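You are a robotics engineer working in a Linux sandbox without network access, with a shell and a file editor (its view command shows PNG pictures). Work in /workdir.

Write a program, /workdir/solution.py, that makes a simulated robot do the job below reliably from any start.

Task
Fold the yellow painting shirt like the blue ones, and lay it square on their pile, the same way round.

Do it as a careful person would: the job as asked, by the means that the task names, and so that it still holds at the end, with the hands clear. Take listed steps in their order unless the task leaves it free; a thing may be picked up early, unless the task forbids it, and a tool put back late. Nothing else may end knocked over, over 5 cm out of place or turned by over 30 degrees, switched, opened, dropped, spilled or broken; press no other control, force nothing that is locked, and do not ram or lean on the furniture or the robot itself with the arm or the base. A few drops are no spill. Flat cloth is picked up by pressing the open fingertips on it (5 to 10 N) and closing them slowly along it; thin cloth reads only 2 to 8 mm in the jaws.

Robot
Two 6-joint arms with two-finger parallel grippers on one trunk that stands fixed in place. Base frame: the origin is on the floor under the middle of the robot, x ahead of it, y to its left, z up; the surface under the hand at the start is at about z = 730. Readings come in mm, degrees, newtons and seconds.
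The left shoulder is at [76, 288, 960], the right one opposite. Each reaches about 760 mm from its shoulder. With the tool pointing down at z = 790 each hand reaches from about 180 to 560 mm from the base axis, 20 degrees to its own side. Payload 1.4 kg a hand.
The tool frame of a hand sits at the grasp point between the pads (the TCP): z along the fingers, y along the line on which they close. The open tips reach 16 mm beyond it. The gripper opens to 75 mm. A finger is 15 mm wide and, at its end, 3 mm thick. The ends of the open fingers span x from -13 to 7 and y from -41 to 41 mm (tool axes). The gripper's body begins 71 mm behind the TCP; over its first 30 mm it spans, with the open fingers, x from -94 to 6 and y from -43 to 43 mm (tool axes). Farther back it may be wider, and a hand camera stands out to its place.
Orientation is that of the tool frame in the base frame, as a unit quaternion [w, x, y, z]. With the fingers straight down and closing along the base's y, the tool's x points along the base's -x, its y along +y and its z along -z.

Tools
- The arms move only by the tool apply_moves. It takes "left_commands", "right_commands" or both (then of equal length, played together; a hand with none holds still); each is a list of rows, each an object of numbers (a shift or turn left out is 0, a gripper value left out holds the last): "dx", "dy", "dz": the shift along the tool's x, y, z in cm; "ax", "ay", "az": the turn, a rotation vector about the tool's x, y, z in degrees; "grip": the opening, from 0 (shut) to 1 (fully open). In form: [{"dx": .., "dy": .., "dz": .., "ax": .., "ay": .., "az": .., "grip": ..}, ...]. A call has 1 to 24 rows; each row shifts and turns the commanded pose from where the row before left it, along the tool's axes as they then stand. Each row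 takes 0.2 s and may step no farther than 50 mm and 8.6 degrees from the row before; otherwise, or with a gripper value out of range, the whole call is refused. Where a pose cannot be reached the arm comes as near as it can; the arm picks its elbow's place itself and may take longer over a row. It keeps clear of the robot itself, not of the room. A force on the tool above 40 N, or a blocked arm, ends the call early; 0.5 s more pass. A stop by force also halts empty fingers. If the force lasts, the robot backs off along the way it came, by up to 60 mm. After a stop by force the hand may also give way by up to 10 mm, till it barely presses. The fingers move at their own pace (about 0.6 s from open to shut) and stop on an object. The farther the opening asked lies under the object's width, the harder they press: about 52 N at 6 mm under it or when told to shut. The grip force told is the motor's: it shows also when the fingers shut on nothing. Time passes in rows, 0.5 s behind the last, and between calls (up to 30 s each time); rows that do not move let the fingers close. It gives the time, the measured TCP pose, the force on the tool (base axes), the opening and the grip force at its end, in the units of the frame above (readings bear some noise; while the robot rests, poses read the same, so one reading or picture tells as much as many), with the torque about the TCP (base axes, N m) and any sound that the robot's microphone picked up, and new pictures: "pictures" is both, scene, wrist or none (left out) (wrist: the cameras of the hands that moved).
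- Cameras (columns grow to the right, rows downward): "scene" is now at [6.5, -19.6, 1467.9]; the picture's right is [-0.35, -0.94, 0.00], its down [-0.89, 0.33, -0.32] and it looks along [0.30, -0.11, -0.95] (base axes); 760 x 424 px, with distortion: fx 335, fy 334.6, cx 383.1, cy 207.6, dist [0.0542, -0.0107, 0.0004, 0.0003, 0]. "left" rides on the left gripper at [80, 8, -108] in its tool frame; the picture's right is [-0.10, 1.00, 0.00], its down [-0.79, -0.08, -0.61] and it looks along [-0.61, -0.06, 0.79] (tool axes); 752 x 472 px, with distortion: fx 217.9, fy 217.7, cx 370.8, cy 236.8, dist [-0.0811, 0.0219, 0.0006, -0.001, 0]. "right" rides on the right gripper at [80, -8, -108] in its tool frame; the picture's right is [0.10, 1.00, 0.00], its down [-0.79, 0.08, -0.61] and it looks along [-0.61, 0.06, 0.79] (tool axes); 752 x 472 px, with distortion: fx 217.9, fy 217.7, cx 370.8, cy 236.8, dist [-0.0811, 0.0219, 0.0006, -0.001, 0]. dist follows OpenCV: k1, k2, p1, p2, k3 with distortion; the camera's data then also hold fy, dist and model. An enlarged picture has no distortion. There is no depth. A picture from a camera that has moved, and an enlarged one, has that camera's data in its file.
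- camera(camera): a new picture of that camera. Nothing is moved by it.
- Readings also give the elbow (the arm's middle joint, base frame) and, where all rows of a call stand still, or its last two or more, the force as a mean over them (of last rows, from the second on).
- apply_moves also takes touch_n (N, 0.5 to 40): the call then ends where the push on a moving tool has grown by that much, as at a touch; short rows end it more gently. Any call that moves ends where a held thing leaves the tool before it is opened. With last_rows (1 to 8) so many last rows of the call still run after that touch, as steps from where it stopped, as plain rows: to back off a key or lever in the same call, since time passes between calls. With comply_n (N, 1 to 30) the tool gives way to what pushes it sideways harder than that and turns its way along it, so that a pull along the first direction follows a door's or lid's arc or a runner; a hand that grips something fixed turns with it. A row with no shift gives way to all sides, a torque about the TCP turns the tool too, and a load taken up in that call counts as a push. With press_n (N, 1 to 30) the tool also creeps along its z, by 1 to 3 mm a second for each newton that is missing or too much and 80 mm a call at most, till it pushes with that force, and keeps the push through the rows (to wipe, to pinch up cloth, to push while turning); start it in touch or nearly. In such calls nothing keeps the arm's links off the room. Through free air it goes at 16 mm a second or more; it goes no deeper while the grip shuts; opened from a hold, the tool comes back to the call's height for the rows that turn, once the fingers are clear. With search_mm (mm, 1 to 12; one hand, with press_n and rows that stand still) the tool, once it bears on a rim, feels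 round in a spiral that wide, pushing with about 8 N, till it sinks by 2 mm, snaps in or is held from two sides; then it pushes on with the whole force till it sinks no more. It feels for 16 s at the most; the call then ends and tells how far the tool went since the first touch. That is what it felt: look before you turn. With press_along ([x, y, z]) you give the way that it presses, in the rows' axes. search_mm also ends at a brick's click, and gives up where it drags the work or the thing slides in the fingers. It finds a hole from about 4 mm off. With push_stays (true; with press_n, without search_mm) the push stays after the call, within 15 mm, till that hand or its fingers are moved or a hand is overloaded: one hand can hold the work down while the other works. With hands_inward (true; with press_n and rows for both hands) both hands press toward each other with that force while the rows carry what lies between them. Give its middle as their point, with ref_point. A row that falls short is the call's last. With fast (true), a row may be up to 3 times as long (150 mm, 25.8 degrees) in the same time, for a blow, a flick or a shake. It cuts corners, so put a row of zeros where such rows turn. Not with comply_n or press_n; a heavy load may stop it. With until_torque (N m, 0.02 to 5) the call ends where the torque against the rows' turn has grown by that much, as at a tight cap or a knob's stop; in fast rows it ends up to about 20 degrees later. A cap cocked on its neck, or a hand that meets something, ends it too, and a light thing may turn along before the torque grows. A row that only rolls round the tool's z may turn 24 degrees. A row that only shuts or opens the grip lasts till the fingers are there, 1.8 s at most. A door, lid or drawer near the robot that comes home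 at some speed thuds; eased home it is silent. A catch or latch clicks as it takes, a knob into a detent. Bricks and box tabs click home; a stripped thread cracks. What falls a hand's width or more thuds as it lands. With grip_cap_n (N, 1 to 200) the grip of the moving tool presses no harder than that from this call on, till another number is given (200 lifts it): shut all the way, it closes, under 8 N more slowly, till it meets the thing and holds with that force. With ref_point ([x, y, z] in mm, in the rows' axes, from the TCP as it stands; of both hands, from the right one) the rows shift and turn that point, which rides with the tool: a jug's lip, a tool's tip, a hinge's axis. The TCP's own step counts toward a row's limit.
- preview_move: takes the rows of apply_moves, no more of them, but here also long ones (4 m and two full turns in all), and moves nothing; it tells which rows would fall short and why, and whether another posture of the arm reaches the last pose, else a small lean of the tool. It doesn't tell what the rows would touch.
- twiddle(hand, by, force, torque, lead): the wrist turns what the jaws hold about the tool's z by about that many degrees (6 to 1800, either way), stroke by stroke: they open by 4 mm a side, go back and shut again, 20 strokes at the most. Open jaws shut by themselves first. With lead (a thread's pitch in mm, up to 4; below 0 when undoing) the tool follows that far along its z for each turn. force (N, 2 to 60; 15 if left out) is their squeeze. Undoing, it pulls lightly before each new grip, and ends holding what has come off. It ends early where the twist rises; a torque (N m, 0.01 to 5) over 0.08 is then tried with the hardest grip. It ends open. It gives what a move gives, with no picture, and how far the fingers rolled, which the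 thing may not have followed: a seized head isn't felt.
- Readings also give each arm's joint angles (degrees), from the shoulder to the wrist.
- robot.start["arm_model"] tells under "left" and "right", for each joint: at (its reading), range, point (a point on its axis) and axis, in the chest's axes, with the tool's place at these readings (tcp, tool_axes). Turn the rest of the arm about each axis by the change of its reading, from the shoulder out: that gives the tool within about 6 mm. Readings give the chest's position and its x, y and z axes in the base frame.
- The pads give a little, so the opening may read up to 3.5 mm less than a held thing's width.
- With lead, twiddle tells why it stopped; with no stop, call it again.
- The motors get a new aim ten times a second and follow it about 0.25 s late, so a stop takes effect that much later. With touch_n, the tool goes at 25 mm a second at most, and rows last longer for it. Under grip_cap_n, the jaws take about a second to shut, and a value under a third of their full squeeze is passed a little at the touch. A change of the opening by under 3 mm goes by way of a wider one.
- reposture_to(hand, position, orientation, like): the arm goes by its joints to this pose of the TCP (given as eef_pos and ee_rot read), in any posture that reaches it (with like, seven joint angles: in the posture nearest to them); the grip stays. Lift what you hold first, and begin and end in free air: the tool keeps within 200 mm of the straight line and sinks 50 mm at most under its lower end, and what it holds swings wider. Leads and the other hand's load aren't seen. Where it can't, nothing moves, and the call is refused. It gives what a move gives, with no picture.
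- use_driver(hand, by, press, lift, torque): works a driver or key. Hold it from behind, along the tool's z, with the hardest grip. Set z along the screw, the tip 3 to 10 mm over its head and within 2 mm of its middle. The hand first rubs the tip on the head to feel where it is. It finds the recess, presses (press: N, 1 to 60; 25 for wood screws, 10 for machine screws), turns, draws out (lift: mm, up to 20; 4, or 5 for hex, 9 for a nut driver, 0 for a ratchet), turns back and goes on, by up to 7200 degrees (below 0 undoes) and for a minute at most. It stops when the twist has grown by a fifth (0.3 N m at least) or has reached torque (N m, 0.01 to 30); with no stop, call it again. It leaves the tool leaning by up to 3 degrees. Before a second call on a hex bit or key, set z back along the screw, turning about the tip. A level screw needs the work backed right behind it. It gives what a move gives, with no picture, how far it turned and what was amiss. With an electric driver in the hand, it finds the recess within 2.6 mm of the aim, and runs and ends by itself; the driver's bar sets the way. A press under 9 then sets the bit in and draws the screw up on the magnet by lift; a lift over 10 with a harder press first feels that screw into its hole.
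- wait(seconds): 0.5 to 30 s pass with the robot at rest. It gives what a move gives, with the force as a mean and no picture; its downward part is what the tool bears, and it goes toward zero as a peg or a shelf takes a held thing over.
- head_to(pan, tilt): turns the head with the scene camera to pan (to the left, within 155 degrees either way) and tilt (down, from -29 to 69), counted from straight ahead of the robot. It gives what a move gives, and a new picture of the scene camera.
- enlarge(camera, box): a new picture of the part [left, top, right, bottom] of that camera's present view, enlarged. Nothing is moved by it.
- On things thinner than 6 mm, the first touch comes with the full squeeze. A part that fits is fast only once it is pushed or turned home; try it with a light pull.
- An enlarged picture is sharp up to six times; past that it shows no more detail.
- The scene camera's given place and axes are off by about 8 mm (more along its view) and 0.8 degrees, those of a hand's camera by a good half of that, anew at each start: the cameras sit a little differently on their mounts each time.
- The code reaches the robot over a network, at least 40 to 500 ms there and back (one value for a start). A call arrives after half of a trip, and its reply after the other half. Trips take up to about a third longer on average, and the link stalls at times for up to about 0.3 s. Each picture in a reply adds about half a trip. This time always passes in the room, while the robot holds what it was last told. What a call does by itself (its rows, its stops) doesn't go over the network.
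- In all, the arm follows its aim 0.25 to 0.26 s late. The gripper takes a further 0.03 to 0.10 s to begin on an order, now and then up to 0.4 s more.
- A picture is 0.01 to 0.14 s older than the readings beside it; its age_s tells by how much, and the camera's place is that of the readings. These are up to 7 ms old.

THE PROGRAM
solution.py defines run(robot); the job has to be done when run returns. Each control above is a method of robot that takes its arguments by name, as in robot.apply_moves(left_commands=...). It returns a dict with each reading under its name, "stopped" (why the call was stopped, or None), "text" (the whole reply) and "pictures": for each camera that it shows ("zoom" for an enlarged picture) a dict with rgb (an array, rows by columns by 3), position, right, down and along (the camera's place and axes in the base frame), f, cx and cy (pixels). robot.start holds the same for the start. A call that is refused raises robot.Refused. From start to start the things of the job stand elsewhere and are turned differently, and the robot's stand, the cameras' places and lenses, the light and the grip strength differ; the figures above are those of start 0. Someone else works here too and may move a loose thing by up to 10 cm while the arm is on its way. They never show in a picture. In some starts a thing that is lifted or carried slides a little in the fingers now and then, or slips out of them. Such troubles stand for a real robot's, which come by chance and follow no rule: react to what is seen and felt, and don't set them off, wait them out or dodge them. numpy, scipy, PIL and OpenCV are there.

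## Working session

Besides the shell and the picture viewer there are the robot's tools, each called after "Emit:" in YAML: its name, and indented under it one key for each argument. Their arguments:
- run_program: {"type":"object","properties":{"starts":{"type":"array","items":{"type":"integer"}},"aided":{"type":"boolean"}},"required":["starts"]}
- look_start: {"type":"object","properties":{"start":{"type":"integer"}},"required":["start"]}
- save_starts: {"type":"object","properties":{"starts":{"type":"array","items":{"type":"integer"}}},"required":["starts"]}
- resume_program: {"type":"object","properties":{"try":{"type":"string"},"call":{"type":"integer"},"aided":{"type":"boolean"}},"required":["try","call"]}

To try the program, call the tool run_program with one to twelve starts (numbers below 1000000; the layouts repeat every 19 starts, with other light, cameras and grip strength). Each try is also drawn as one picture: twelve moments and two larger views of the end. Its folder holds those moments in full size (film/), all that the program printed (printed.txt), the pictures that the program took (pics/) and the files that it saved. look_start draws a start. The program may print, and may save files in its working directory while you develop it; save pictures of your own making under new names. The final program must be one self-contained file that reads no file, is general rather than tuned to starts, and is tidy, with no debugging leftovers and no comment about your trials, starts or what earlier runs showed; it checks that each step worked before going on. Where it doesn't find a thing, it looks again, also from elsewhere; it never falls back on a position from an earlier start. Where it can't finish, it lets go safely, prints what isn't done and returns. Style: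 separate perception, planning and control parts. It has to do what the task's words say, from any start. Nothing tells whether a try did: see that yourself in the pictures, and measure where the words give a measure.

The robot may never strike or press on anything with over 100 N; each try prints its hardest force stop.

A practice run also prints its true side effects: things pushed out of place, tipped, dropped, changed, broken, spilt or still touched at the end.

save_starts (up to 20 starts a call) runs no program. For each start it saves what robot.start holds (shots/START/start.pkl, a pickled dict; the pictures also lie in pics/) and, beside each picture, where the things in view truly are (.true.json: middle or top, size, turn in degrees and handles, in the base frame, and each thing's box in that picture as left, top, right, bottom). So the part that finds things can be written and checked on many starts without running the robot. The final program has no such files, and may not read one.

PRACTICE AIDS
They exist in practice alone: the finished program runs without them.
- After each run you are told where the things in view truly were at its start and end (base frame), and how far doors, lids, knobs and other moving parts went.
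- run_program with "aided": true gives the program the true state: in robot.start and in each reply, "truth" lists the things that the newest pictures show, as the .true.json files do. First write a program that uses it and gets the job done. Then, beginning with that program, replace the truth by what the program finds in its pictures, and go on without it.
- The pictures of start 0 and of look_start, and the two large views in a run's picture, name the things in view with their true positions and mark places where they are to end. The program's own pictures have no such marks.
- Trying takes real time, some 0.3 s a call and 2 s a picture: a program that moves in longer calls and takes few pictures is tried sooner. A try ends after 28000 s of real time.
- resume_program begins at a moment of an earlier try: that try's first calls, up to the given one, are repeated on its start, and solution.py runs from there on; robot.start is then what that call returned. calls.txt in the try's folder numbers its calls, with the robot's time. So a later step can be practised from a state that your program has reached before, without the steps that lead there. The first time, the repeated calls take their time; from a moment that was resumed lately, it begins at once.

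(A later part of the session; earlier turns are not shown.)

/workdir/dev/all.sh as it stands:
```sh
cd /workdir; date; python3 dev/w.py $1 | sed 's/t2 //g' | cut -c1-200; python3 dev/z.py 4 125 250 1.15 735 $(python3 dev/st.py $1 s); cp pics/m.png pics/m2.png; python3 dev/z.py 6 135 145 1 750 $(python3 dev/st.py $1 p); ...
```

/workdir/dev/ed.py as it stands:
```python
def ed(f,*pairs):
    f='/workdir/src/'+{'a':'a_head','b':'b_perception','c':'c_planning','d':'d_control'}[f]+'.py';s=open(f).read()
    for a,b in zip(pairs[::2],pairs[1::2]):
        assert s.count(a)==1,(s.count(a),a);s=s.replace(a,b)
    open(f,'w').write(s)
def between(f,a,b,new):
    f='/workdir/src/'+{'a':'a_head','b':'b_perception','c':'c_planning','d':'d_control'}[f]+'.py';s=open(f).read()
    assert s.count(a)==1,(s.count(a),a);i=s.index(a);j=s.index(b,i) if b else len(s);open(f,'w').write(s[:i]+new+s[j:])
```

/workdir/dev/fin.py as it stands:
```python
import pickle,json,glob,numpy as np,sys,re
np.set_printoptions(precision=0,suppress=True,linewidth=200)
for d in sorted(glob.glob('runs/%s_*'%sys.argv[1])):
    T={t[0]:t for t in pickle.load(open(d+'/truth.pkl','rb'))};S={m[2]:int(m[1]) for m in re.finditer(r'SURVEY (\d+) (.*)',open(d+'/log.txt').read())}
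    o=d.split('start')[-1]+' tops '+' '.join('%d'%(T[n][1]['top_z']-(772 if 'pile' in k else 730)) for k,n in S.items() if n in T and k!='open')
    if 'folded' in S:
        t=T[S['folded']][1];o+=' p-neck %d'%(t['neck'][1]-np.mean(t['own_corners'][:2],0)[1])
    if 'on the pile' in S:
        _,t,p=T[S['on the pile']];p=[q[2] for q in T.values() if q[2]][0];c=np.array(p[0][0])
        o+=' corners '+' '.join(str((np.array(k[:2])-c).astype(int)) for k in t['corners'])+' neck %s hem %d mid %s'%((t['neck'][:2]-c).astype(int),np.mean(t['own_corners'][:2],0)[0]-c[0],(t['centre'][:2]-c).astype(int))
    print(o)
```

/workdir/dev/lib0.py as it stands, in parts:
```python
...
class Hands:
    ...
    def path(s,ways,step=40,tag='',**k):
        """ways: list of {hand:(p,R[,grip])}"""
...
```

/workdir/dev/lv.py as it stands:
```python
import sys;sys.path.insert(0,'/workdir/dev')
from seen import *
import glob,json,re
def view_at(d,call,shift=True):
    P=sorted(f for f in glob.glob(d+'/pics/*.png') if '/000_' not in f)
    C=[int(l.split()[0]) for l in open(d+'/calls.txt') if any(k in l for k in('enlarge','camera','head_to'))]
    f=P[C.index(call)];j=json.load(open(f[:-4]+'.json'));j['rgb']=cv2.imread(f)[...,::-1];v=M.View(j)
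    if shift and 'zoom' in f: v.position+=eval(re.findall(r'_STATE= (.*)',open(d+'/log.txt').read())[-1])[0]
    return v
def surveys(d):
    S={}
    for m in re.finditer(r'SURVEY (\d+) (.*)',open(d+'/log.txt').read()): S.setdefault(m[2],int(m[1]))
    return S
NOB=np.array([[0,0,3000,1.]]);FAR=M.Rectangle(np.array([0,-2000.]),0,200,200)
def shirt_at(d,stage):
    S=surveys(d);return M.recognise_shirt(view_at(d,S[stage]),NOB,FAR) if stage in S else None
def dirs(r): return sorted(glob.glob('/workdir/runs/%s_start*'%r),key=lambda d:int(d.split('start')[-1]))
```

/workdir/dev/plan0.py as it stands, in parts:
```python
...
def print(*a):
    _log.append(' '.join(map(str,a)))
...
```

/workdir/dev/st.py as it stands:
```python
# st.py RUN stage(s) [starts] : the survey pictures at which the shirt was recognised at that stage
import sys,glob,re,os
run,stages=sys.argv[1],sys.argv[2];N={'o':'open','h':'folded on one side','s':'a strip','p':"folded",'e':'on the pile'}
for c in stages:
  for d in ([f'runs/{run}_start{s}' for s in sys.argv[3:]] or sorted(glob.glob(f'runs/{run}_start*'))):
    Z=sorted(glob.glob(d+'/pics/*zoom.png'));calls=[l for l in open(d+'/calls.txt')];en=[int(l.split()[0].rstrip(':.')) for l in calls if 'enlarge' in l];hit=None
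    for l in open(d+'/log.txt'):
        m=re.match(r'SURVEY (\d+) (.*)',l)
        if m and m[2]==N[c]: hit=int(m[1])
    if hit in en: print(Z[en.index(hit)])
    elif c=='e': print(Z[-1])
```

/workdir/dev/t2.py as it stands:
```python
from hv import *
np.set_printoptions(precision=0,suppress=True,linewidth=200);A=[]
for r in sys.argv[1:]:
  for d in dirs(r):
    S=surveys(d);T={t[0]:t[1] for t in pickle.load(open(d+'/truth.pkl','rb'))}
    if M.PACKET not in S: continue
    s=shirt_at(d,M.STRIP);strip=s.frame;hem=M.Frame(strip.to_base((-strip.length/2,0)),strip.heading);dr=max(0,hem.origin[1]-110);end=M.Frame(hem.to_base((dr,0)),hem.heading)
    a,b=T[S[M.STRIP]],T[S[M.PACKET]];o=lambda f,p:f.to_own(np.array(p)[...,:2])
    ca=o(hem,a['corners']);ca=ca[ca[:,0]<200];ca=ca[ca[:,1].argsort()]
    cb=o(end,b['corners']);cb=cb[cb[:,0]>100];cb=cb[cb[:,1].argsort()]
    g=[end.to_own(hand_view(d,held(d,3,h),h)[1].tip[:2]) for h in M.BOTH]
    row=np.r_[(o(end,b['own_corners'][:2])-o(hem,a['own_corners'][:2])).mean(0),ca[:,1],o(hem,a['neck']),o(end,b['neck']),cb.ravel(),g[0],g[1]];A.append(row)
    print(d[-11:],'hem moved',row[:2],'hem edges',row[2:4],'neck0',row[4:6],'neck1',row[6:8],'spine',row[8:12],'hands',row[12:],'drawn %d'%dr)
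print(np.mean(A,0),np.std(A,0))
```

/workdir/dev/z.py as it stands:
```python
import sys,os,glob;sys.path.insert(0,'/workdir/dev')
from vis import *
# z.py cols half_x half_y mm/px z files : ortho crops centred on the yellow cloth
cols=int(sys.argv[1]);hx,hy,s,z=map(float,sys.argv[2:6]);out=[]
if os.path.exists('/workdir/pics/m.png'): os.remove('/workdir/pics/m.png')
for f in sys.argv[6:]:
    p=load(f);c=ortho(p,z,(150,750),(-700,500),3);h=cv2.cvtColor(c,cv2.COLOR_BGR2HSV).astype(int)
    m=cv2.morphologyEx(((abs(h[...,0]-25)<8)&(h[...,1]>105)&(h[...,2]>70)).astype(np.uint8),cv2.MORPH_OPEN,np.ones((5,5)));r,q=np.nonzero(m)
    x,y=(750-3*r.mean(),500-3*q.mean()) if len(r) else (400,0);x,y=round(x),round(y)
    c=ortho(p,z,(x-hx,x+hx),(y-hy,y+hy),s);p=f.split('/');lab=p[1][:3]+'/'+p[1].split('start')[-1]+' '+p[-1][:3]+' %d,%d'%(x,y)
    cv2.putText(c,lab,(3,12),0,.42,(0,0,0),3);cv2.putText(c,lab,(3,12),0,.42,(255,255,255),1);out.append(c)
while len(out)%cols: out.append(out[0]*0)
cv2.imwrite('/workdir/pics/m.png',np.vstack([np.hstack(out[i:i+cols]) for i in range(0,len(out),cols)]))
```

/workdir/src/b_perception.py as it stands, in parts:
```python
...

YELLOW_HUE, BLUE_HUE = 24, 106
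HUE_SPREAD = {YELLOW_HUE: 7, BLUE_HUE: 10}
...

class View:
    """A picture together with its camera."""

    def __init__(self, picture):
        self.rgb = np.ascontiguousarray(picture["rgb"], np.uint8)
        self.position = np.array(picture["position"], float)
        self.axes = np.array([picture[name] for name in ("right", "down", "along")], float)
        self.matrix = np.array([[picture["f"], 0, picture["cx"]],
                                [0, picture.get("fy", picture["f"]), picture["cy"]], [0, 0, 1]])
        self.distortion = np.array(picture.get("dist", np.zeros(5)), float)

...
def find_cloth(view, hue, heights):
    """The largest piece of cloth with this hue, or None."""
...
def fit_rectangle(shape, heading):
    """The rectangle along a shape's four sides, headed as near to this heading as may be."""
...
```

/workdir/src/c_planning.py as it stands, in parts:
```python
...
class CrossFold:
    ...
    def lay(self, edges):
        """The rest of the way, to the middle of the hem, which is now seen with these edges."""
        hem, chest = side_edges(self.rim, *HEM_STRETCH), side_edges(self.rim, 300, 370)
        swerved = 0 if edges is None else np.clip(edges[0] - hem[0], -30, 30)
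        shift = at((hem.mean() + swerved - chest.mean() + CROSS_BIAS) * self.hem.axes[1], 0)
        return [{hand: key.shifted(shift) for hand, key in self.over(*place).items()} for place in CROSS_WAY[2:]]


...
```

```bash
cd /workdir && sh dev/all.sh 025; python3 dev/fin.py 025; for d in runs/025_*; do echo ${d: -3} $(grep -h side_edges $d/log.txt | sed 's/side_edges//'); done; python3 dev/t2.py 025 | cut -c9-
```

```text
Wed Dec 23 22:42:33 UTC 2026
100: || l4.1 r3.4, || || l2.7 r2.9, || h-97.1 424x172 l2.2 r3.8, || h94.2 208x193 l6.5 r5.8, || h0.3 203x198 
101: l3.2 r4.3, || || l1.8 r1.8, || h-96.4 426x179 l2.2 r2.2, || h86.9 198x188 l6.8 r7.2, || h1.0 202x202 
102: || l2.9 r3.8, || || l3.5 r3.2, || h-94.1 423x165 l3.8 r3.2, || h87.6 212x184 l6.4 r8.3, || h3.9 203x183 
103: || l4.2 r3.3, || || l3.6 r3.0, || h-96.4 423x174 l2.4 r3.3, || h91.4 207x190 l7.2 r6.6, || h2.2 201x196 
104: l4.6 r3.5, || || l3.2 r1.7, || h-96.1 424x170 l2.0 r4.3, l4.1, || h86.8 212x190 l8.1 r6.7, || h3.5 209x192 
105: || l4.2 r4.1, || || l3.4 r2.0, || h-97.0 427x173 l4.1 r2.0, r3.4, || h88.5 212x186 l7.4 r6.2, || h2.2 202x186 
106: || l4.1 r3.3, || || l2.6 r3.3, || h-97.1 426x170 l2.2 r3.3, || h88.3 211x182 l6.3 r5.5, || h1.3 205x188 
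107: l3.7 r3.2, || || l2.5 r2.3, || h-96.1 421x172 l2.1 r3.0, || h87.2 197x186 l4.4 r6.4, || h0.0 197x195 
108: || l3.1 r3.4, || || l3.4 r3.1, || h-96.0 423x169 l2.6 r4.7, || h86.6 214x185 l6.5 r4.7, || h1.7 208x186 
109: || l4.0 r3.7, || || l3.4 r2.5, || h-97.1 425x172 l3.1 r2.2, || h81.1 208x179 l6.5 r6.2, || h4.4 199x189 
110: l3.6 r3.4, || || l2.3 r2.5, || h-99.3 417x172 l3.6 r3.6, || h87.8 215x191 l7.3 r6.9, || h-4.4 210x192 
111: || l3.9 r3.9, || || l3.1 r3.9, || h-100.3 426x171 l2.0 r3.1, l2.7, || h82.0 219x181 l8.6 r7.8, || h-0.7 208x186 
100 tops 25 28 40 35 p-neck 19 corners [-112  -85] [  87 -100] [ 82 101] [-97  82] neck [ 98 -18] hem 83 mid [-12  -6]
101 tops 24 29 50 33 p-neck -3 corners [-102  -86] [ 97 -89] [ 99 107] [-100   87] neck [88  1] hem 96 mid [-9  1]
102 tops 28 36 39 36 p-neck 32 corners [-114  -93] [ 78 -86] [83 61] [-111   66] neck [84 -2] hem 51 mid [-29  -9]
103 tops 22 35 38 31 p-neck 19 corners [-103  -89] [ 88 -94] [ 75 105] [-107   77] neck [98 -6] hem 81 mid [-12  -3]
104 tops 25 38 38 33 p-neck 25 corners [-104  -90] [100 -73] [92 92] [-109   82] neck [100  12] hem 70 mid [-14   2]
105 tops 20 36 45 33 p-neck 26 corners [-107  -87] [ 92 -88] [91 79] [-106   75] neck [97 -8] hem 73 mid [-14  -6]
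106 tops 19 31 43 32 p-neck 22 corners [-106  -85] [ 79 -92] [78 97] [-101   83] neck [ 96 -10] hem 80 mid [-14   1]
107 tops 24 35 54 34 p-neck -2 corners [ 85 -96] [94 95] [-94  75] [-102  -84] neck [ 91 -12] hem 91 mid [-7 -2]
108 tops 24 30 38 32 p-neck 23 corners [-105  -89] [ 94 -95] [90 84] [-108   74] neck [95  4] hem 70 mid [-16  -6]
109 tops 24 31 36 34 p-neck 14 corners [-102  -88] [ 85 -96] [85 93] [-105   76] neck [91 12] hem 81 mid [-15  -4]
110 tops 22 37 35 35 p-neck 41 corners [  78 -105] [89 94] [-92  91] [-116  -73] neck [102 -11] hem 77 mid [-11  -3]
111 tops 24 32 32 36 p-neck 34 corners [ 99 -97] [103  83] [-91  81] [-100  -88] neck [110 -10] hem 75 mid [-7 -5]
100 [-111.5 77.6] [-77.4 133.5] [-84.1 92. ] [-81.4 85.8]
101 [-121.4 73.7] [-98.3 111.5] [-92.2 93. ] [-89.1 86.6]
102 [-110.1 71.4] [-68.6 134.9] [-84.3 90.2] [-80.6 81.3]
103 [-111.3 71.4] [-72.2 132.1] [-83.6 89.6] [-85.8 85.5]
104 [-110.3 81.3] [-76.6 131.2] [-84.5 89.5] [-84.7 84.5]
105 [-110.3 80.7] [-79. 127.7] [-90.9 93.7] [-85.7 85.2]
106 None [-87.3 92. ] [-82.4 80.2]
107 [-124.5 73.7] [-75.8 116.8] [-86.9 90. ] [-84.5 85. ]
108 [-113. 74.3] [-62.9 141.5] [-84.1 87.4] [-83.2 82.5]
109 [-107.5 73.2] [-91.4 130.1] [-86.2 90.8] [-84.8 84.4]
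110 [-110.5 88.9] [-82.2 125.5] [-87. 90.3] [-76.9 85. ]
111 [-115.8 80.1] [-98.7 99.6] [-72.8 85.7] [-86.1 85.9]
100 hem moved [-8. -1.] hem edges [-86.  87.] neck0 [418.  -1.] neck1 [-32.   6.] spine [187. -51. 153. 119.] hands [ -7. -56.  -1.  71.] drawn 129
101 hem moved [-15. -14.] hem edges [-97.  83.] neck0 [425.  -9.] neck1 [-13. -11.] spine [187. -95. 177.  80.] hands [ -4. -74.  -2.  57.] drawn 137
102 hem moved [-12.  22.] hem edges [-109.   67.] neck0 [418. -36.] neck1 [-45. -16.] spine [165. -83. 161.  90.] hands [ -5. -39.  -8.  68.] drawn 139
103 hem moved [-13.   1.] hem edges [-88.  86.] neck0 [416.  -9.] neck1 [-36.   6.] spine [182. -55. 150. 120.] hands [ -6. -53.  -3.  72.] drawn 135
104 hem moved [-13.  -0.] hem edges [-78.  92.] neck0 [419.  -5.] neck1 [-40.   4.] spine [173. -75. 162. 101.] hands [ -7. -57.  -4.  74.] drawn 141
105 hem moved [-12.   7.] hem edges [-83.  98.] neck0 [421.  -2.] neck1 [-40.   9.] spine [173. -57. 162. 120.] hands [ -8. -49.  -5.  73.] drawn 139
106 hem moved [-11.  -1.] hem edges [-85.  90.] neck0 [421.  -6.] neck1 [-36.   3.] spine [180. -72. 161. 104.] hands [ -7. -67.  -3.  61.] drawn 141
107 hem moved [-14.   1.] hem edges [-89.  81.] neck0 [415.  -5.] neck1 [-18.  24.] spine [181. -69. 165. 108.] hands [ -7. -53.  -1.  76.] drawn 139
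108 hem moved [-13.  15.] hem edges [-81.  90.] neck0 [424. -10.] neck1 [-32.   9.] spine [176. -57. 169. 114.] hands [ -9. -39.  -3.  85.] drawn 143
109 hem moved [-15. -12.] hem edges [-74. 104.] neck0 [417.   2.] neck1 [-30. -13.] spine [171. -96. 177.  82.] hands [ -5. -73.  -1.  52.] drawn 140
110 hem moved [-3. -4.] hem edges [-83.  85.] neck0 [419.  -9.] neck1 [-35.  -7.] spine [185. -70. 169. 103.] hands [ -9. -52.  -3.  63.] drawn 130
111 hem moved [-14. -21.] hem edges [-72.  77.] neck0 [421.  -6.] neck1 [-42. -30.] spine [ 176. -103.  165.   72.] hands [ -9. -84.  -4.  44.] drawn 141
1. -85.  87. 420.  -8. -33.  -1. 178. -73. 164. 101.  -7. -58.  -3.  66.] [ 3. 11. 10.  9.  3.  9.  9. 14.  7. 17.  8. 16.  2. 13.  2. 11.]
```

View /workdir/pics/m.png

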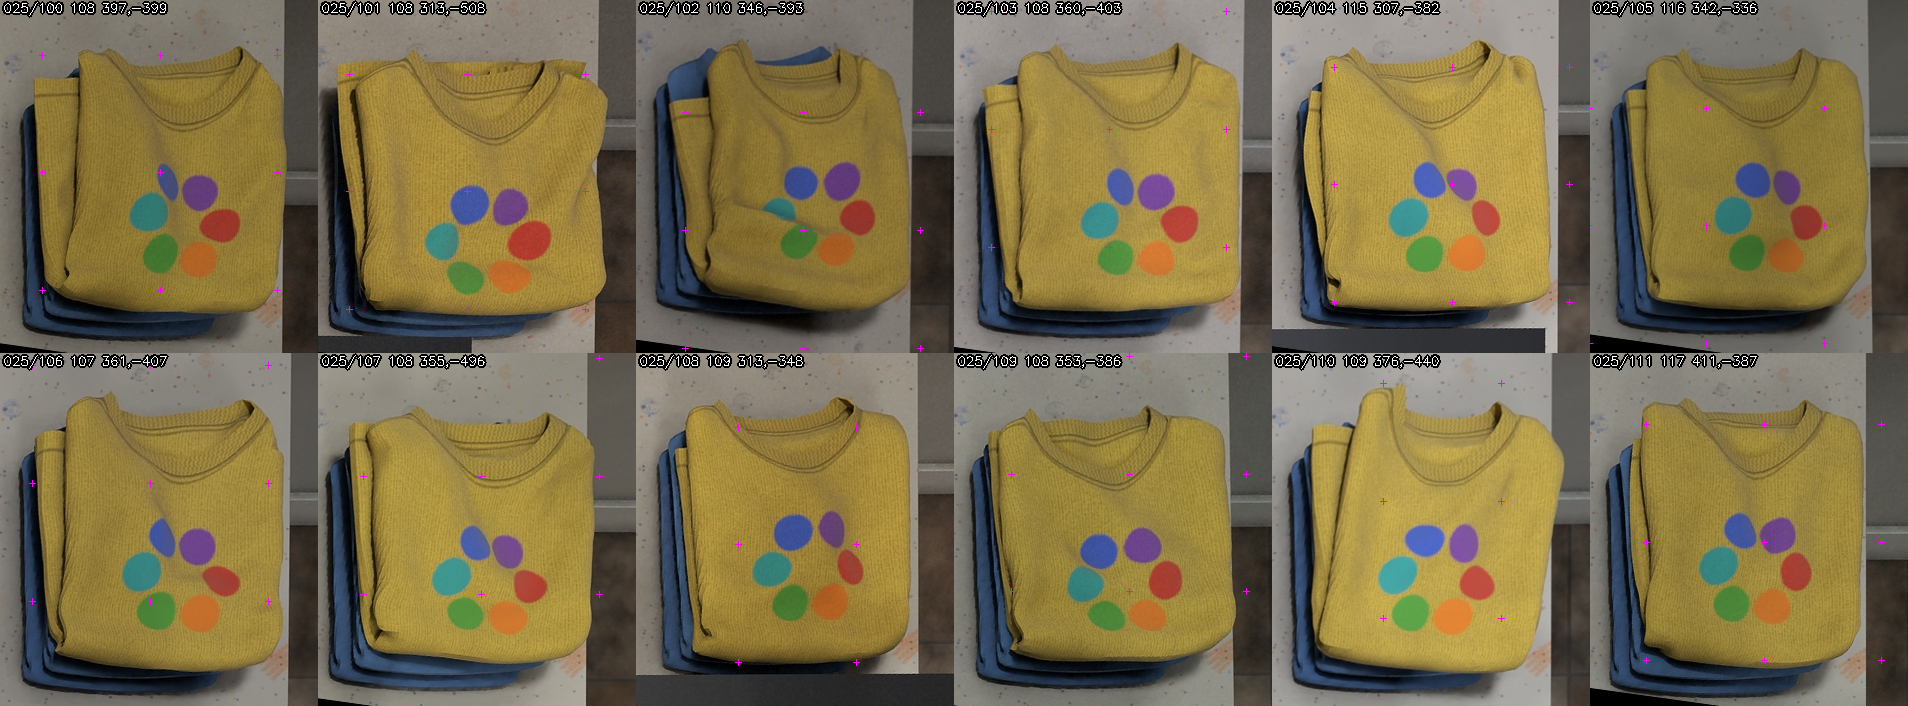

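View /workdir/pics/m2.png

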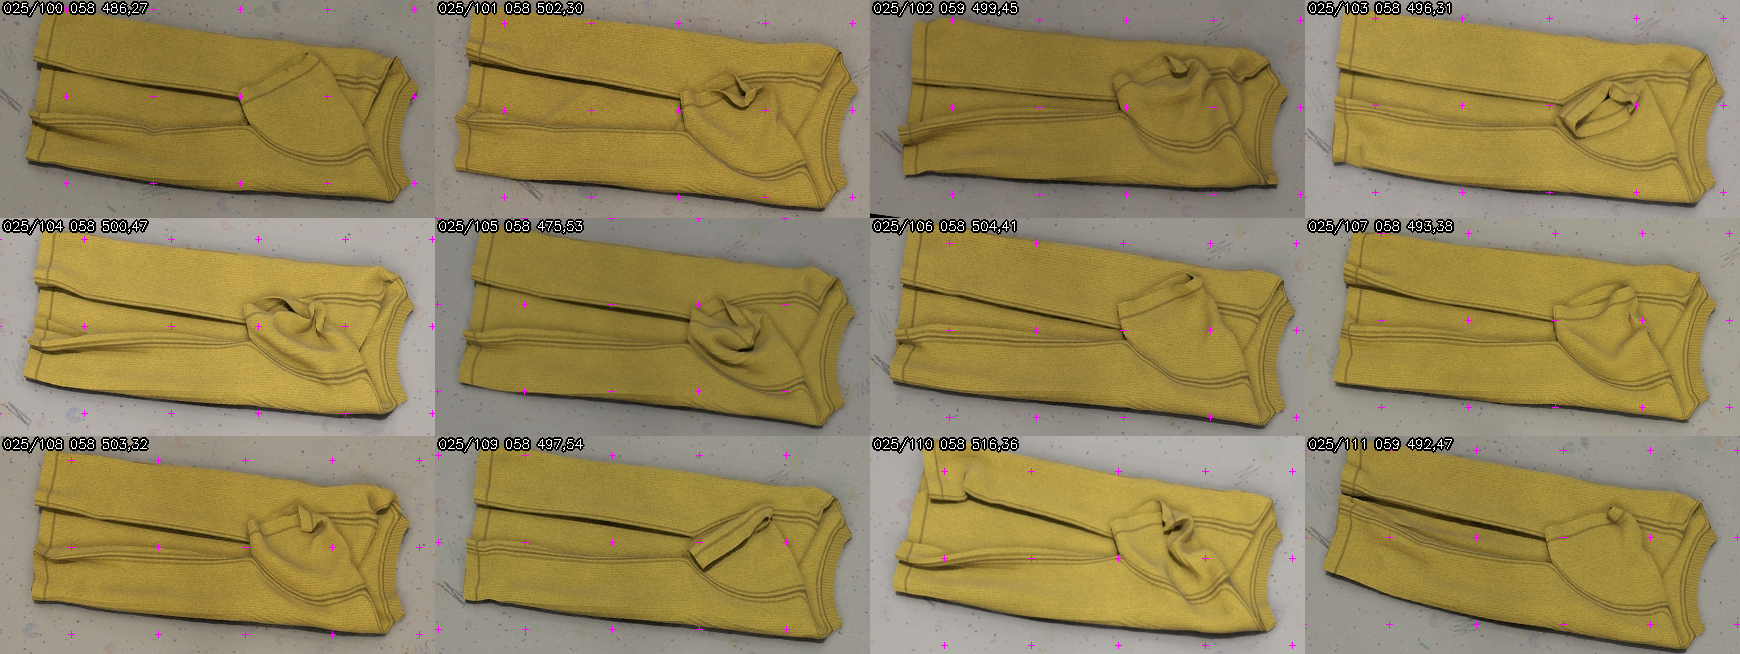

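View /workdir/pics/m1.png

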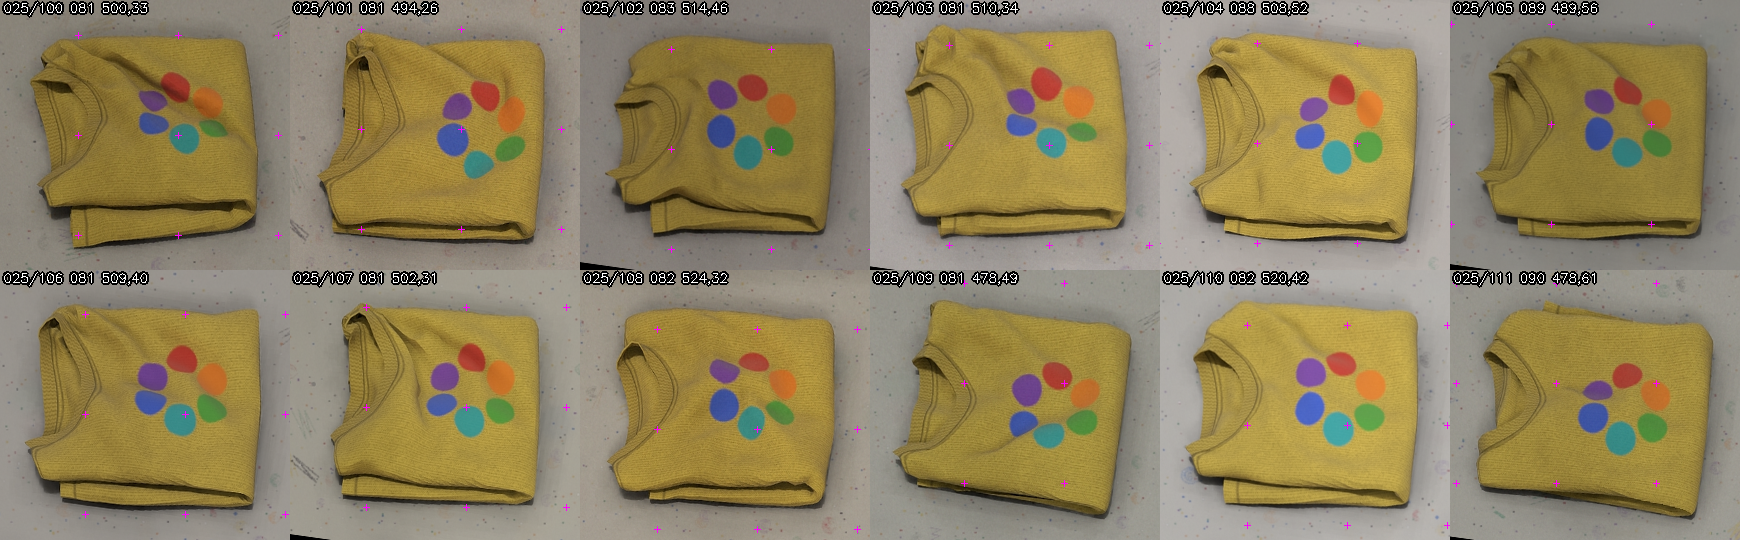

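```bash
cd /workdir && grep -n "locate_hand\|_STATE\|fit_\|camera_shift\|miss" runs/025_start102/log.txt | cut -c1-210 | head -60; grep -n "^[0-9]" runs/025_start111/log.txt | cut -c1-40 | awk '{printf "%s %s %s; ",$1,$2,$3}'; grep -B2 -A1 "side_edges" runs/025_start106/log.txt | cut -c1-100; grep "carry/fold_sec" runs/025_start106/log.txt | cut -c1-50
```

```text
3:     fit_rectangle B [ 349.3 -379.6] h-0.1 210x175
4:     fit_cut [197.1  68.8] h3.1 s0.990 q1.00
7:     fit_cut [194.5  70.3] h3.1 s1.000 q1.00
10:     camera_shift [-1.4 -0.3  2.9]
11:     locate_hand [7.  0.8 4.1] [-3.1  0.3 -1.3] q0.99
12:     camera_shift [-0.2 -0.  -0.6]
13:     locate_hand [ 0.6 17.9 10.7] [ 4.4 -9.1 -0.3] q1.00
15:     fit_cut [194.4  70.2] h3.1 s1.000 q1.00
17:_STATE= [[-4.2, 0.6, 7.4], [[[0.0, 0.4, 0.3, 0.5, 0.0, 0.0, 0.0, 0.0, 0.0], [-1.4, -0.3, 2.9]], [[0.0, 0.4, 0.3, 0.5, 0.0, 0.0, 0.0, 0.0, 0.0], [-0.2, -0.0, -0.6]]]]
19:     fit_cut [207.1  68. ] h3.1 s1.000 q1.00
22:     locate_hand [ 5.1 -4.2 -1.9] [ 0.1 -0.1 -0.3] q0.97
23:     locate_hand [-2.3 -9.3 -5.4] [ 0.  -0.9 -0.4] q1.00
26:     miss [-0.4  0.2  2.8] [-2.1  1.1  7.4] elbow 98.0 50.3
36:     fit_cut [547.8 248.6] h-96.5 s0.975 q0.96
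38:_STATE= [[8.6, -1.7, 7.4], [[[0.97, 0.08, -0.05, 0.38, -2.47, 2.26, 19.74, -1.34, -0.76], [-1.4, -0.3, 2.9]], [[-0.69, -0.3, -0.72, -7.53, -1.29, -0.2, -28.42, -4.06, 3.35], [-0.2, -0.0, -0.6]]]]
41:     locate_hand [-0.6  0.8  0.8] [-0.5 -0.2  0. ] q0.83
42:     locate_hand [ 8.7 -1.3 -2.3] [ 0.3 -0.3  0.5] q0.96
45:     miss [-0.4  1.6 -0.4] [-1.1 -0.1 -2.3] elbow 116.8 100.9
57:     fit_rectangle Y [510.2  38.7] h-94.1 423x165
59:_STATE= [[8.6, -1.7, 7.4], [[[1.01, 0.08, -0.07, 0.27, -2.57, 2.27, 18.69, -0.43, -0.28], [-1.4, -0.3, 2.9]], [[-0.48, -0.27, -0.82, -7.58, -1.45, -0.21, -21.25, -6.31, 1.76], [-0.2, -0.0, -0.6]]]]
62:     locate_hand [-12.1  -1.   -1.2] [ 0.2  0.3 -1. ] q0.94
63:     locate_hand [-4.1  4.7  0.6] [ 0.2  0.  -0.6] q0.86
66:     miss [ 3.4 -3.7  9.9] [-1.5  0.6  0.7] elbow 76.1 64.5
80:     fit_rectangle Y [531.7  42.8] h87.6 212x184
82:_STATE= [[8.6, -1.7, 7.4], [[[1.01, 0.08, -0.07, 0.27, -2.57, 2.27, 18.69, -0.43, -0.28], [-1.4, -0.3, 2.9]], [[-0.48, -0.27, -0.82, -7.58, -1.45, -0.21, -21.25, -6.31, 1.76], [-0.2, -0.0, -0.6]]]]
84:     fit_rectangle B [ 361.2 -385. ] h-0.1 213x176
86:     locate_hand [-7.   2.4 -1.5] [-0.1  0.4 -0.5] q1.00
87:     locate_hand [-7.5 -1.1  0.2] [-0.   0.1 -0.4] q0.92
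90:     miss [ 5.1 -2.2  8.1] [3.8 1.7 4.9] elbow 99.6 53.6
97:     fit_trailing [ 0 22  9] n30 (array([ 380.2, -391. ]), np.float64(-0.1), 212, 184)
104:     fit_rectangle Y [ 348.2 -395.3] h3.9 203x183
106:_STATE= [[8.6, -1.7, 7.4], [[[1.01, 0.08, -0.07, 0.27, -2.57, 2.27, 18.69, -0.43, -0.28], [-1.4, -0.3, 2.9]], [[-0.48, -0.27, -0.82, -7.58, -1.45, -0.21, -21.25, -6.31, 1.76], [-0.2, -0.0, -0.6]]]]
2:1 4s travel/park; 9:6 14s travel/calibrate; 14:9 20s travel/park; 21:12 29s travel/take; 24:15 32s touch/pinch; 25:16 34s touch/pinch; 27:17 35s shut/pinch; 28:18 37s shut/pinch; 29:19 39s shut/pinch; 30:20 45s carry/fold_first_side; 31:21 52s carry/fold_first_side; 33:24 55s let_go/fold_first_side; 34:25 57s let_go/fold_first_side; 35:26 63s travel/park; 40:29 72s travel/take; 43:32 75s touch/pinch; 44:33 77s touch/pinch; 46:34 78s shut/pinch; 47:35 80s shut/pinch; 48:36 81s shut/pinch; 49:37 86s carry/fold_second_side; 51:39 89s carry/fold_second_side; 53:42 92s let_go/fold_second_side; 54:43 95s let_go/fold_second_side; 55:44 102s travel/park; 60:47 110s travel/take; 63:50 113s touch/pinch; 64:51 115s touch/pinch; 66:52 116s shut/pinch; 67:53 118s shut/pinch; 68:54 119s shut/pinch; 69:55 121s pinch/take; 70:56 122s touch/pinch; 71:57 124s touch/pinch; 73:58 125s shut/pinch; 74:59 127s shut/pinch; 75:60 128s shut/pinch; 76:61 135s carry/fold_across; 80:63 138s carry/fold_across; 81:64 139s settle/fold_across; 83:67 142s let_go/fold_across; 84:68 145s let_go/fold_across; 85:69 154s travel/park; 91:74 163s travel/take; 94:77 168s touch/pinch; 95:78 169s touch/pinch; 97:79 170s shut/pinch; 98:80 172s shut/pinch; 99:81 174s shut/pinch; 100:82 182s carry/stack; 101:83 183s carry/stack; 102:84 184s settle/stack; 104:86 186s carry/square_up; 105:87 188s settle/square_up; 107:90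 190s let_go/stack; 108:91 193s let_go/stack; 109:92 199s travel/park; 54 94s shut/pinch | l [ 403. -138.  761.] F[ 1. -3. -1.] w2.2 | r [ 523. -151.  752.] F[-5. -2. -0.]
55 100s carry/fold_across | l [412.  12. 864.] F[ 4. -3. -2.] w2.2 | r [540. -19. 863.] F[-9. -7. -1
     side_edges None
     side_edges [-87.3  92. ]
     side_edges [-82.4  80.2]
57 103s carry/fold_across | l [428. 137. 767.] F[-3.  0.  3.] w2.2 | r [553. 107. 763.] F[-11. -10. 
37 69s carry/fold_second_side | l [451. 243. 764.]
39 70s carry/fold_second_side | l [468. 241. 764.]
```

```bash
cd /workdir && sed -n 85,103p runs/025_start102/log.txt | cut -c1-150; cat dev/pc.py dev/m.py
```

```text
69 136s travel/take | l [428. -35. 819.] F[-2.  2.  1.] w45.8 | r [573. -55. 800.] F[-12.  -4.   0.] w45.8
     locate_hand [-7.   2.4 -1.5] [-0.1  0.4 -0.5] q1.00
     locate_hand [-7.5 -1.1  0.2] [-0.   0.1 -0.4] q0.92
72 138s touch/pinch | l [430. -38. 775.] F[ 0. -0.  1.] w45.8 | r [573. -53. 756.] F[-2. -1.  1.] w45.8
73 140s touch/pinch | l [432. -40. 758.] F[-4.  5.  7.] w45.8 | r [577. -52. 736.] F[-5. -3.  5.] w45.8
     miss [ 5.1 -2.2  8.1] [3.8 1.7 4.9] elbow 99.6 53.6
74 141s shut/pinch | l [431. -40. 758.] F[ 2. -2.  6.] w45.8 | r [576. -53. 736.] F[3. 0. 6.] w45.8
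75 143s shut/pinch | l [434. -36. 759.] F[1. 1. 6.] w6.4 | r [572. -47. 736.] F[-0.  0.  7.] w8.6
76 144s shut/pinch | l [436. -38. 766.] F[ 3. -3. -2.] w6.4 | r [569. -48. 740.] F[-7. -2.  2.] w8.3
77 152s carry/stack | l [ 304. -311.  843.] F[-1.  1.  0.] w6.1 | r [ 321. -415.  817.] F[-2.  1. -1.] w5.4
78 154s carry/stack | l [ 286. -312.  826.] F[-2.  4.  0.] w6.1 | r [ 290. -418.  815.] F[-4.  1. -0.] w5.4
79 155s settle/stack | l [ 284. -312.  821.] F[ 2. -3. -1.] w6.1 | r [ 289. -422.  814.] F[-1.  5. -2.] w5.4
     fit_trailing [ 0 22  9] n30 (array([ 380.2, -391. ]), np.float64(-0.1), 212, 184)
81 157s carry/square_up | l [ 273. -324.  814.] F[ 0. -2.  2.] w6.1 | r [ 270. -430.  810.] F[0. 0. 2.] w5.4
82 158s settle/square_up | l [ 272. -324.  812.] F[ 0. -4.  1.] w6.1 | r [ 266. -434.  809.] F[ 3.  3. -0.] w5.4
HELD 84
85 160s let_go/stack | l [ 264. -320.  803.] F[ 1. -4. -1.] w28.2 | r [ 254. -442.  814.] F[-3.  1. -0.] w27.5
86 162s let_go/stack | l [ 263. -280.  881.] F[-0. -1. -1.] w28.2 | r [ 257. -427.  914.] F[ 1. -2.  0.] w27.5
87 168s travel/park | l [248. 363. 980.] F[-2. -1. -2.] w28.2 | r [ 167. -495.  980.] F[ 3. -2.  2.] w27.5
# pc.py RUN/start:call ... : picture file of that call
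import sys,glob
for a in sys.argv[1:]:
    r,c=a.split(':');d='runs/%s_start%s'%tuple(r.split('/'));P=sorted(f for f in glob.glob(d+'/pics/*.png') if '/000_' not in f)
    C=[int(l.split()[0]) for l in open(d+'/calls.txt') if any(k in l for k in('enlarge','camera','head_to'))]
    for k in c.split(','): print(P[C.index(int(k))])
import sys,cv2,numpy as np,glob
# montage: m.py cols scale files...
import os
if os.path.exists("/workdir/pics/m.png"): os.remove("/workdir/pics/m.png")
cols=int(sys.argv[1]);sc=float(sys.argv[2]);fs=[f for f in sys.argv[3:] if os.path.exists(f)]
ims=[cv2.imread(f) for f in fs];W=max(i.shape[1] for i in ims);Hh=max(i.shape[0] for i in ims)
out=[]
for f,i in zip(fs,ims):
    c=np.zeros((Hh,W,3),np.uint8);c[:i.shape[0],:i.shape[1]]=i;c=cv2.resize(c,None,fx=sc,fy=sc,interpolation=cv2.INTER_AREA)
    p=f.split('/');lab=(p[1][:3]+'/'+p[1].split('start')[-1]+' ' if p[0]=='runs' else '')+p[-1][:-4]
    cv2.putText(c,lab,(3,12),0,.42,(0,0,0),3);cv2.putText(c,lab,(3,12),0,.42,(255,255,255),1);out.append(c)
while len(out)%cols: out.append(out[0]*0)
cv2.imwrite('/workdir/pics/m.png',np.vstack([np.hstack(out[i:i+cols]) for i in range(0,len(out),cols)]))
```

```bash
cd /workdir && python3 dev/m.py 4 0.6 $(python3 dev/pc.py 025/102:80,83,84 025/106:56 025/100:78,81,82 025/100:57)
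```

```text
Traceback (most recent call last):
  File "/workdir/dev/pc.py", line 6, in <module>
    for k in c.split(','): print(P[C.index(int(k))])
                                   ~~~~~~~^^^^^^^^
ValueError: 57 is not in list
```

View /workdir/pics/m.png

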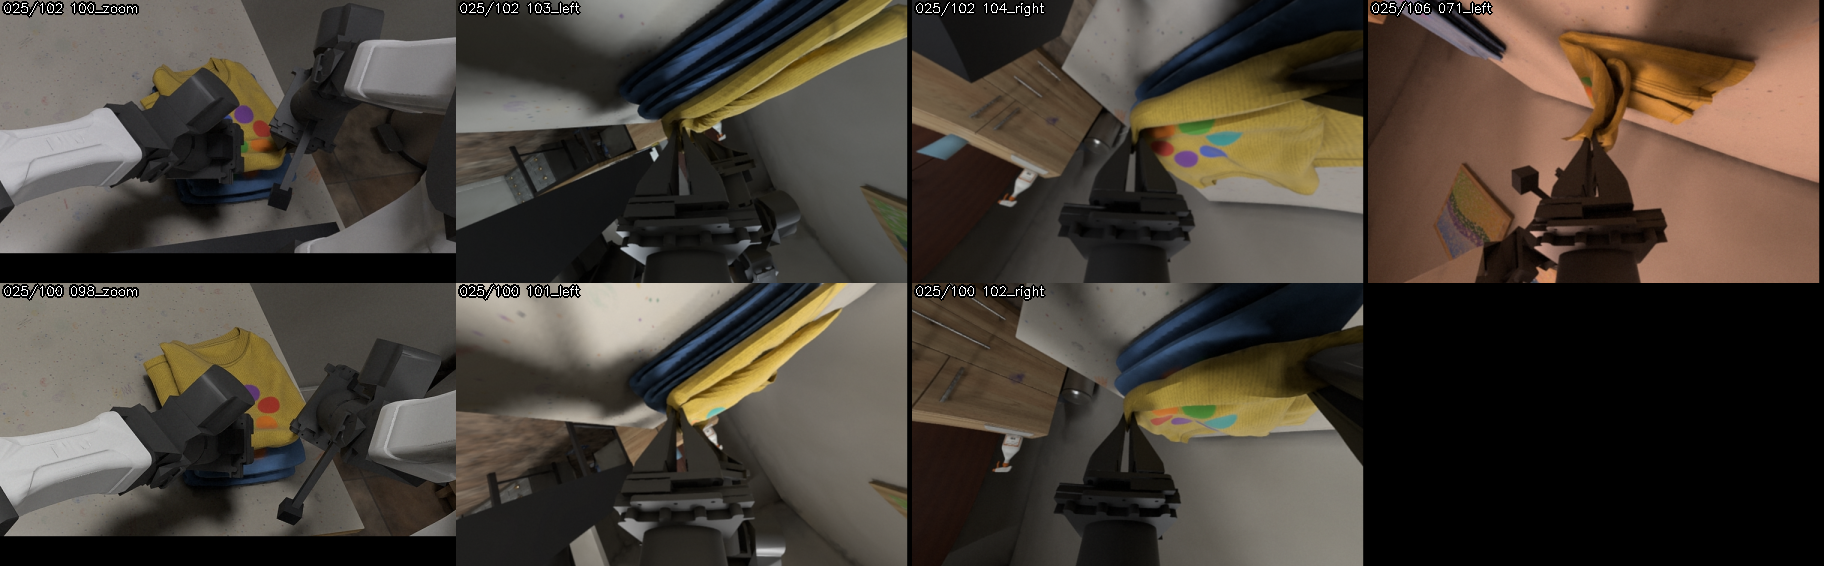

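```bash
cd /workdir && cat > dev/t4.py <<'E'
import cv2,numpy as np,glob,random
def bal(rgb):
    px=rgb[::4,::4].reshape(-1,3).astype(float);px=px[(px.max(1)>60)&(px.max(1)<250)];px/=px.mean(1,keepdims=True)
    grey=np.ones(3)
    for _ in range(3):
        d=np.linalg.norm(px-grey,axis=1);grey=np.median(px[d<=np.percentile(d,25)],0)
    return np.clip(rgb/grey,0,255).astype(np.uint8),grey
def hue(rgb,lo,hi,sm):
    h=cv2.cvtColor(cv2.GaussianBlur(rgb,(3,3),.6),cv2.COLOR_RGB2HSV);m=(h[...,0]>lo)&(h[...,0]<hi)&(h[...,1]>sm)&(h[...,2]>60)
    return (np.median(h[...,0][m]),np.median(h[...,1][m]),m.mean()) if m.sum()>2500 else (np.nan,)*3
random.seed(1)
for k in('left','right','zoom'):
    F=random.sample(glob.glob('runs/02[345]_*/pics/*%s.png'%k),250)+['runs/025_start106/pics/071_left.png'];A=[]
    for f in F:
        r=cv2.imread(f)[...,::-1].copy();b,g=bal(r);A.append([*hue(r,10,45,125),*hue(b,10,45,125),hue(r,85,130,70)[0],hue(b,85,130,70)[0],*g])
    A=np.array(A);np.set_printoptions(precision=2,suppress=True,linewidth=200);print(k);print(np.nanpercentile(A[:-1],[0,2,50,98,100],axis=0))
print(A[-1])
E
python3 dev/t4.py
```

```text
left
[[ 13.   133.     0.01  22.   135.     0.01 106.   107.     0.96   0.94   0.77]
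 [ 15.   139.98   0.02  22.   140.98   0.01 106.   108.     0.97   0.94   0.78]
 [ 22.   156.     0.1   23.   150.     0.09 107.   108.     1.04   1.01   0.95]
 [ 25.   179.16   0.21  24.   161.     0.21 109.   109.     1.28   1.02   1.03]
 [ 26.   203.     0.23  24.   165.     0.23 109.   109.     1.29   1.03   1.03]]
right
[[ 19.   142.     0.05  22.   140.     0.04  87.    87.     0.98   0.99   0.85]
 [ 19.   146.     0.05  22.   142.98   0.05  87.42  90.     0.99   0.99   0.85]
 [ 22.5  158.     0.19  23.   150.     0.18 107.   108.     1.04   1.01   0.95]
 [ 25.   174.02   0.29  24.   160.02   0.28 115.   114.     1.16   1.02   0.99]
 [ 26.   181.     0.34  24.   176.     0.32 115.   115.     1.16   1.03   1.02]]
zoom
[[ 20.   148.     0.01  22.   146.     0.01 106.   107.     0.98   0.99   0.89]
 [ 21.   150.     0.02  22.   148.     0.02 106.   107.     0.99   0.99   0.91]
 [ 22.5  160.     0.14  24.   152.     0.14 107.   108.     1.04   1.01   0.96]
 [ 25.   170.     0.31  24.   163.     0.31 108.   109.     1.09   1.02   1.01]
 [ 25.   172.     0.33  24.   164.     0.32 108.   109.     1.1    1.02   1.03]]
[ 15.   185.     0.14  22.   159.     0.07    nan 109.     1.28   0.94   0.77]
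```

```bash
cd /workdir && cat > dev/t5.py <<'E'
from hv import *
for d in dirs('025')[::2]+dirs('024')[::4]:
    o=d[-3:]
    for k in (M.OPEN,M.HALF_FOLDED,M.STRIP,M.PACKET):
        s=shirt_at(d,k);f=s.frame;o+=' | %s %.1f '%(f.origin,f.heading)+('%.0fx%.0f'%(f.length,f.width) if hasattr(f,'length') else '%.3f'%s.scale)+' h%d'%len(s.shape.holes)
    f=M.fit_rectangle(M.find_cloth(view_at(d,4),M.BLUE_HUE,M.PILE_HEIGHTS),0);print(o,'| B',f.origin,'%.0fx%.0f'%(f.length,f.width))
E
python3 dev/t5.py > /tmp/before.txt; cat > /tmp/e.py <<'E'
import sys;sys.path.insert(0,'/workdir/dev')
from ed import *
ed('b','= 24, 106','= 23, 107','''class View:
''','''def white_balanced(rgb):
    """The picture without its colour cast, which is told by its greyest parts."""
    pixels = rgb[::4, ::4].reshape(-1, 3).astype(float)
    pixels = np.vstack([pixels[(pixels.max(1) > 60) & (pixels.max(1) < 250)], np.ones(3)])
    colours, grey = pixels / pixels.mean(1, keepdims=True), np.ones(3)
    for _ in range(3):
        distances = np.linalg.norm(colours - grey, axis=1)
        grey = np.median(colours[distances <= np.percentile(distances, 25)], 0)
    return np.ascontiguousarray(np.clip(rgb / np.clip(grey, 0.7, 1.35), 0, 255), np.uint8)


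class View:
''','np.ascontiguousarray(picture["rgb"], np.uint8)','white_balanced(np.asarray(picture["rgb"]))')
E
python3 /tmp/e.py; python3 dev/t5.py > /tmp/after.txt; paste -d'\n' /tmp/before.txt /tmp/after.txt
```

```text
100 | [258.7  85.4] 4.9 1.000 h3 | [537.6 238.2] -97.3 0.980 h0 | [493.5  29.2] -97.1 424x172 h0 | [511.8  34.1] 94.3 208x193 h5 | B [ 392.9 -385.7] 213x178
100 | [258.9  85.4] 4.9 0.998 h2 | [536.8 237.8] -97.1 0.978 h0 | [493.4  29.2] -97.1 424x171 h0 | [511.8  34.1] 94.2 208x193 h5 | B [ 392.8 -385.7] 213x178
102 | [207.3  67.8] 3.1 1.000 h3 | [547.9 248.6] -96.6 0.975 h0 | [510.2  38.7] -94.1 423x165 h0 | [531.7  42.7] 87.6 212x184 h6 | B [ 361.3 -385.1] 213x177
102 | [207.5  67.9] 3.1 0.999 h2 | [547.9 248.1] -96.6 0.974 h0 | [510.1  38.6] -94.1 423x164 h0 | [531.6  42.8] 87.6 211x184 h6 | B [ 361.3 -385.1] 213x177
104 | [185.7 104.4] -3.4 1.000 h3 | [534.8 250.2] -96.4 0.979 h0 | [499.9  40.2] -96.1 424x170 h0 | [510.1  41.7] 86.8 212x190 h5 | B [ 296.5 -386.2] 215x178
104 | [186.  104.4] -3.4 0.999 h3 | [534.9 250. ] -96.5 0.978 h0 | [499.9  40.2] -96.1 424x170 h0 | [510.1  41.7] 86.7 211x190 h5 | B [ 296.5 -386.2] 215x178
106 | [212.4  50.9] -4.7 1.000 h3 | [542.6 249.2] -97.7 0.982 h0 | [496.6  40.1] -97.1 426x170 h0 | [505.1  38.5] 88.3 211x182 h5 | B [ 345.5 -386. ] 214x178
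106 | [212.6  51. ] -4.7 0.999 h2 | [542.3 248.9] -97.7 0.981 h0 | [496.6  40. ] -97.1 426x169 h0 | [505.1  38.5] 88.3 211x181 h5 | B [ 345.5 -386.1] 214x178
108 | [180.7 183.6] -2.0 1.000 h4 | [538.2 251.1] -96.8 0.968 h0 | [498.2  43.5] -96.0 423x169 h0 | [523.3  42.8] 86.6 214x185 h6 | B [ 298.8 -331.3] 214x179
108 | [180.8 183.7] -2.0 1.000 h4 | [538.1 250.8] -96.8 0.966 h0 | [498.1  43.6] -96.0 422x168 h0 | [523.2  42.9] 86.7 214x184 h6 | B [ 298.8 -331.2] 214x180
110 | [178.4  40.9] -1.5 1.000 h3 | [536.4 251.5] -96.1 0.984 h0 | [504.8  34.2] -99.3 417x172 h0 | [515.8  40.7] 87.9 215x191 h6 | B [ 351.8 -432.7] 215x179
110 | [178.7  40.9] -1.5 0.999 h3 | [536.1 250.9] -96.1 0.982 h0 | [504.8  34.2] -99.3 417x172 h0 | [515.8  40.7] 87.8 215x191 h6 | B [ 351.8 -432.7] 215x179
t69 | [214.9 -94.2] 9.2 1.000 h3 | [546.8 245. ] -98.5 0.979 h0 | [498.5  37.5] -97.2 427x179 h0 | [487.5  35.8] 81.3 213x198 h6 | B [ 342.2 -483.2] 211x175
t69 | [215.3 -94.2] 9.2 0.998 h3 | [546.7 244.6] -98.6 0.976 h0 | [498.4  37.6] -97.2 426x179 h0 | [487.3  35.9] 81.2 213x198 h6 | B [ 342.1 -483.3] 212x175
t85 | [182.6 108.5] -3.9 1.000 h4 | [536.4 253.3] -97.7 0.973 h0 | [488.2  44.3] -96.8 425x178 h0 | [481.6  32.1] 85.4 204x199 h6 | B [ 292.1 -380.9] 210x175
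t85 | [182.7 108.5] -3.9 1.000 h4 | [535.9 252.9] -97.7 0.971 h0 | [488.2  44.4] -96.8 424x177 h0 | [481.6  32.2] 85.5 203x198 h5 | B [ 292.3 -380.9] 210x175
t95 | [179.3 -94.4] 2.5 1.000 h3 | [538.8 241.7] -97.7 0.983 h0 | [495.7  34.3] -95.8 423x180 h0 | [498.5  26.7] 87.2 207x191 h6 | B [ 301.  -485.5] 215x179
t95 | [179.7 -94.5] 2.5 0.999 h3 | [538.5 241.1] -97.7 0.981 h0 | [495.7  34.4] -95.8 422x179 h0 | [498.4  26.7] 87.2 207x190 h6 | B [ 301.  -485.5] 215x180
```

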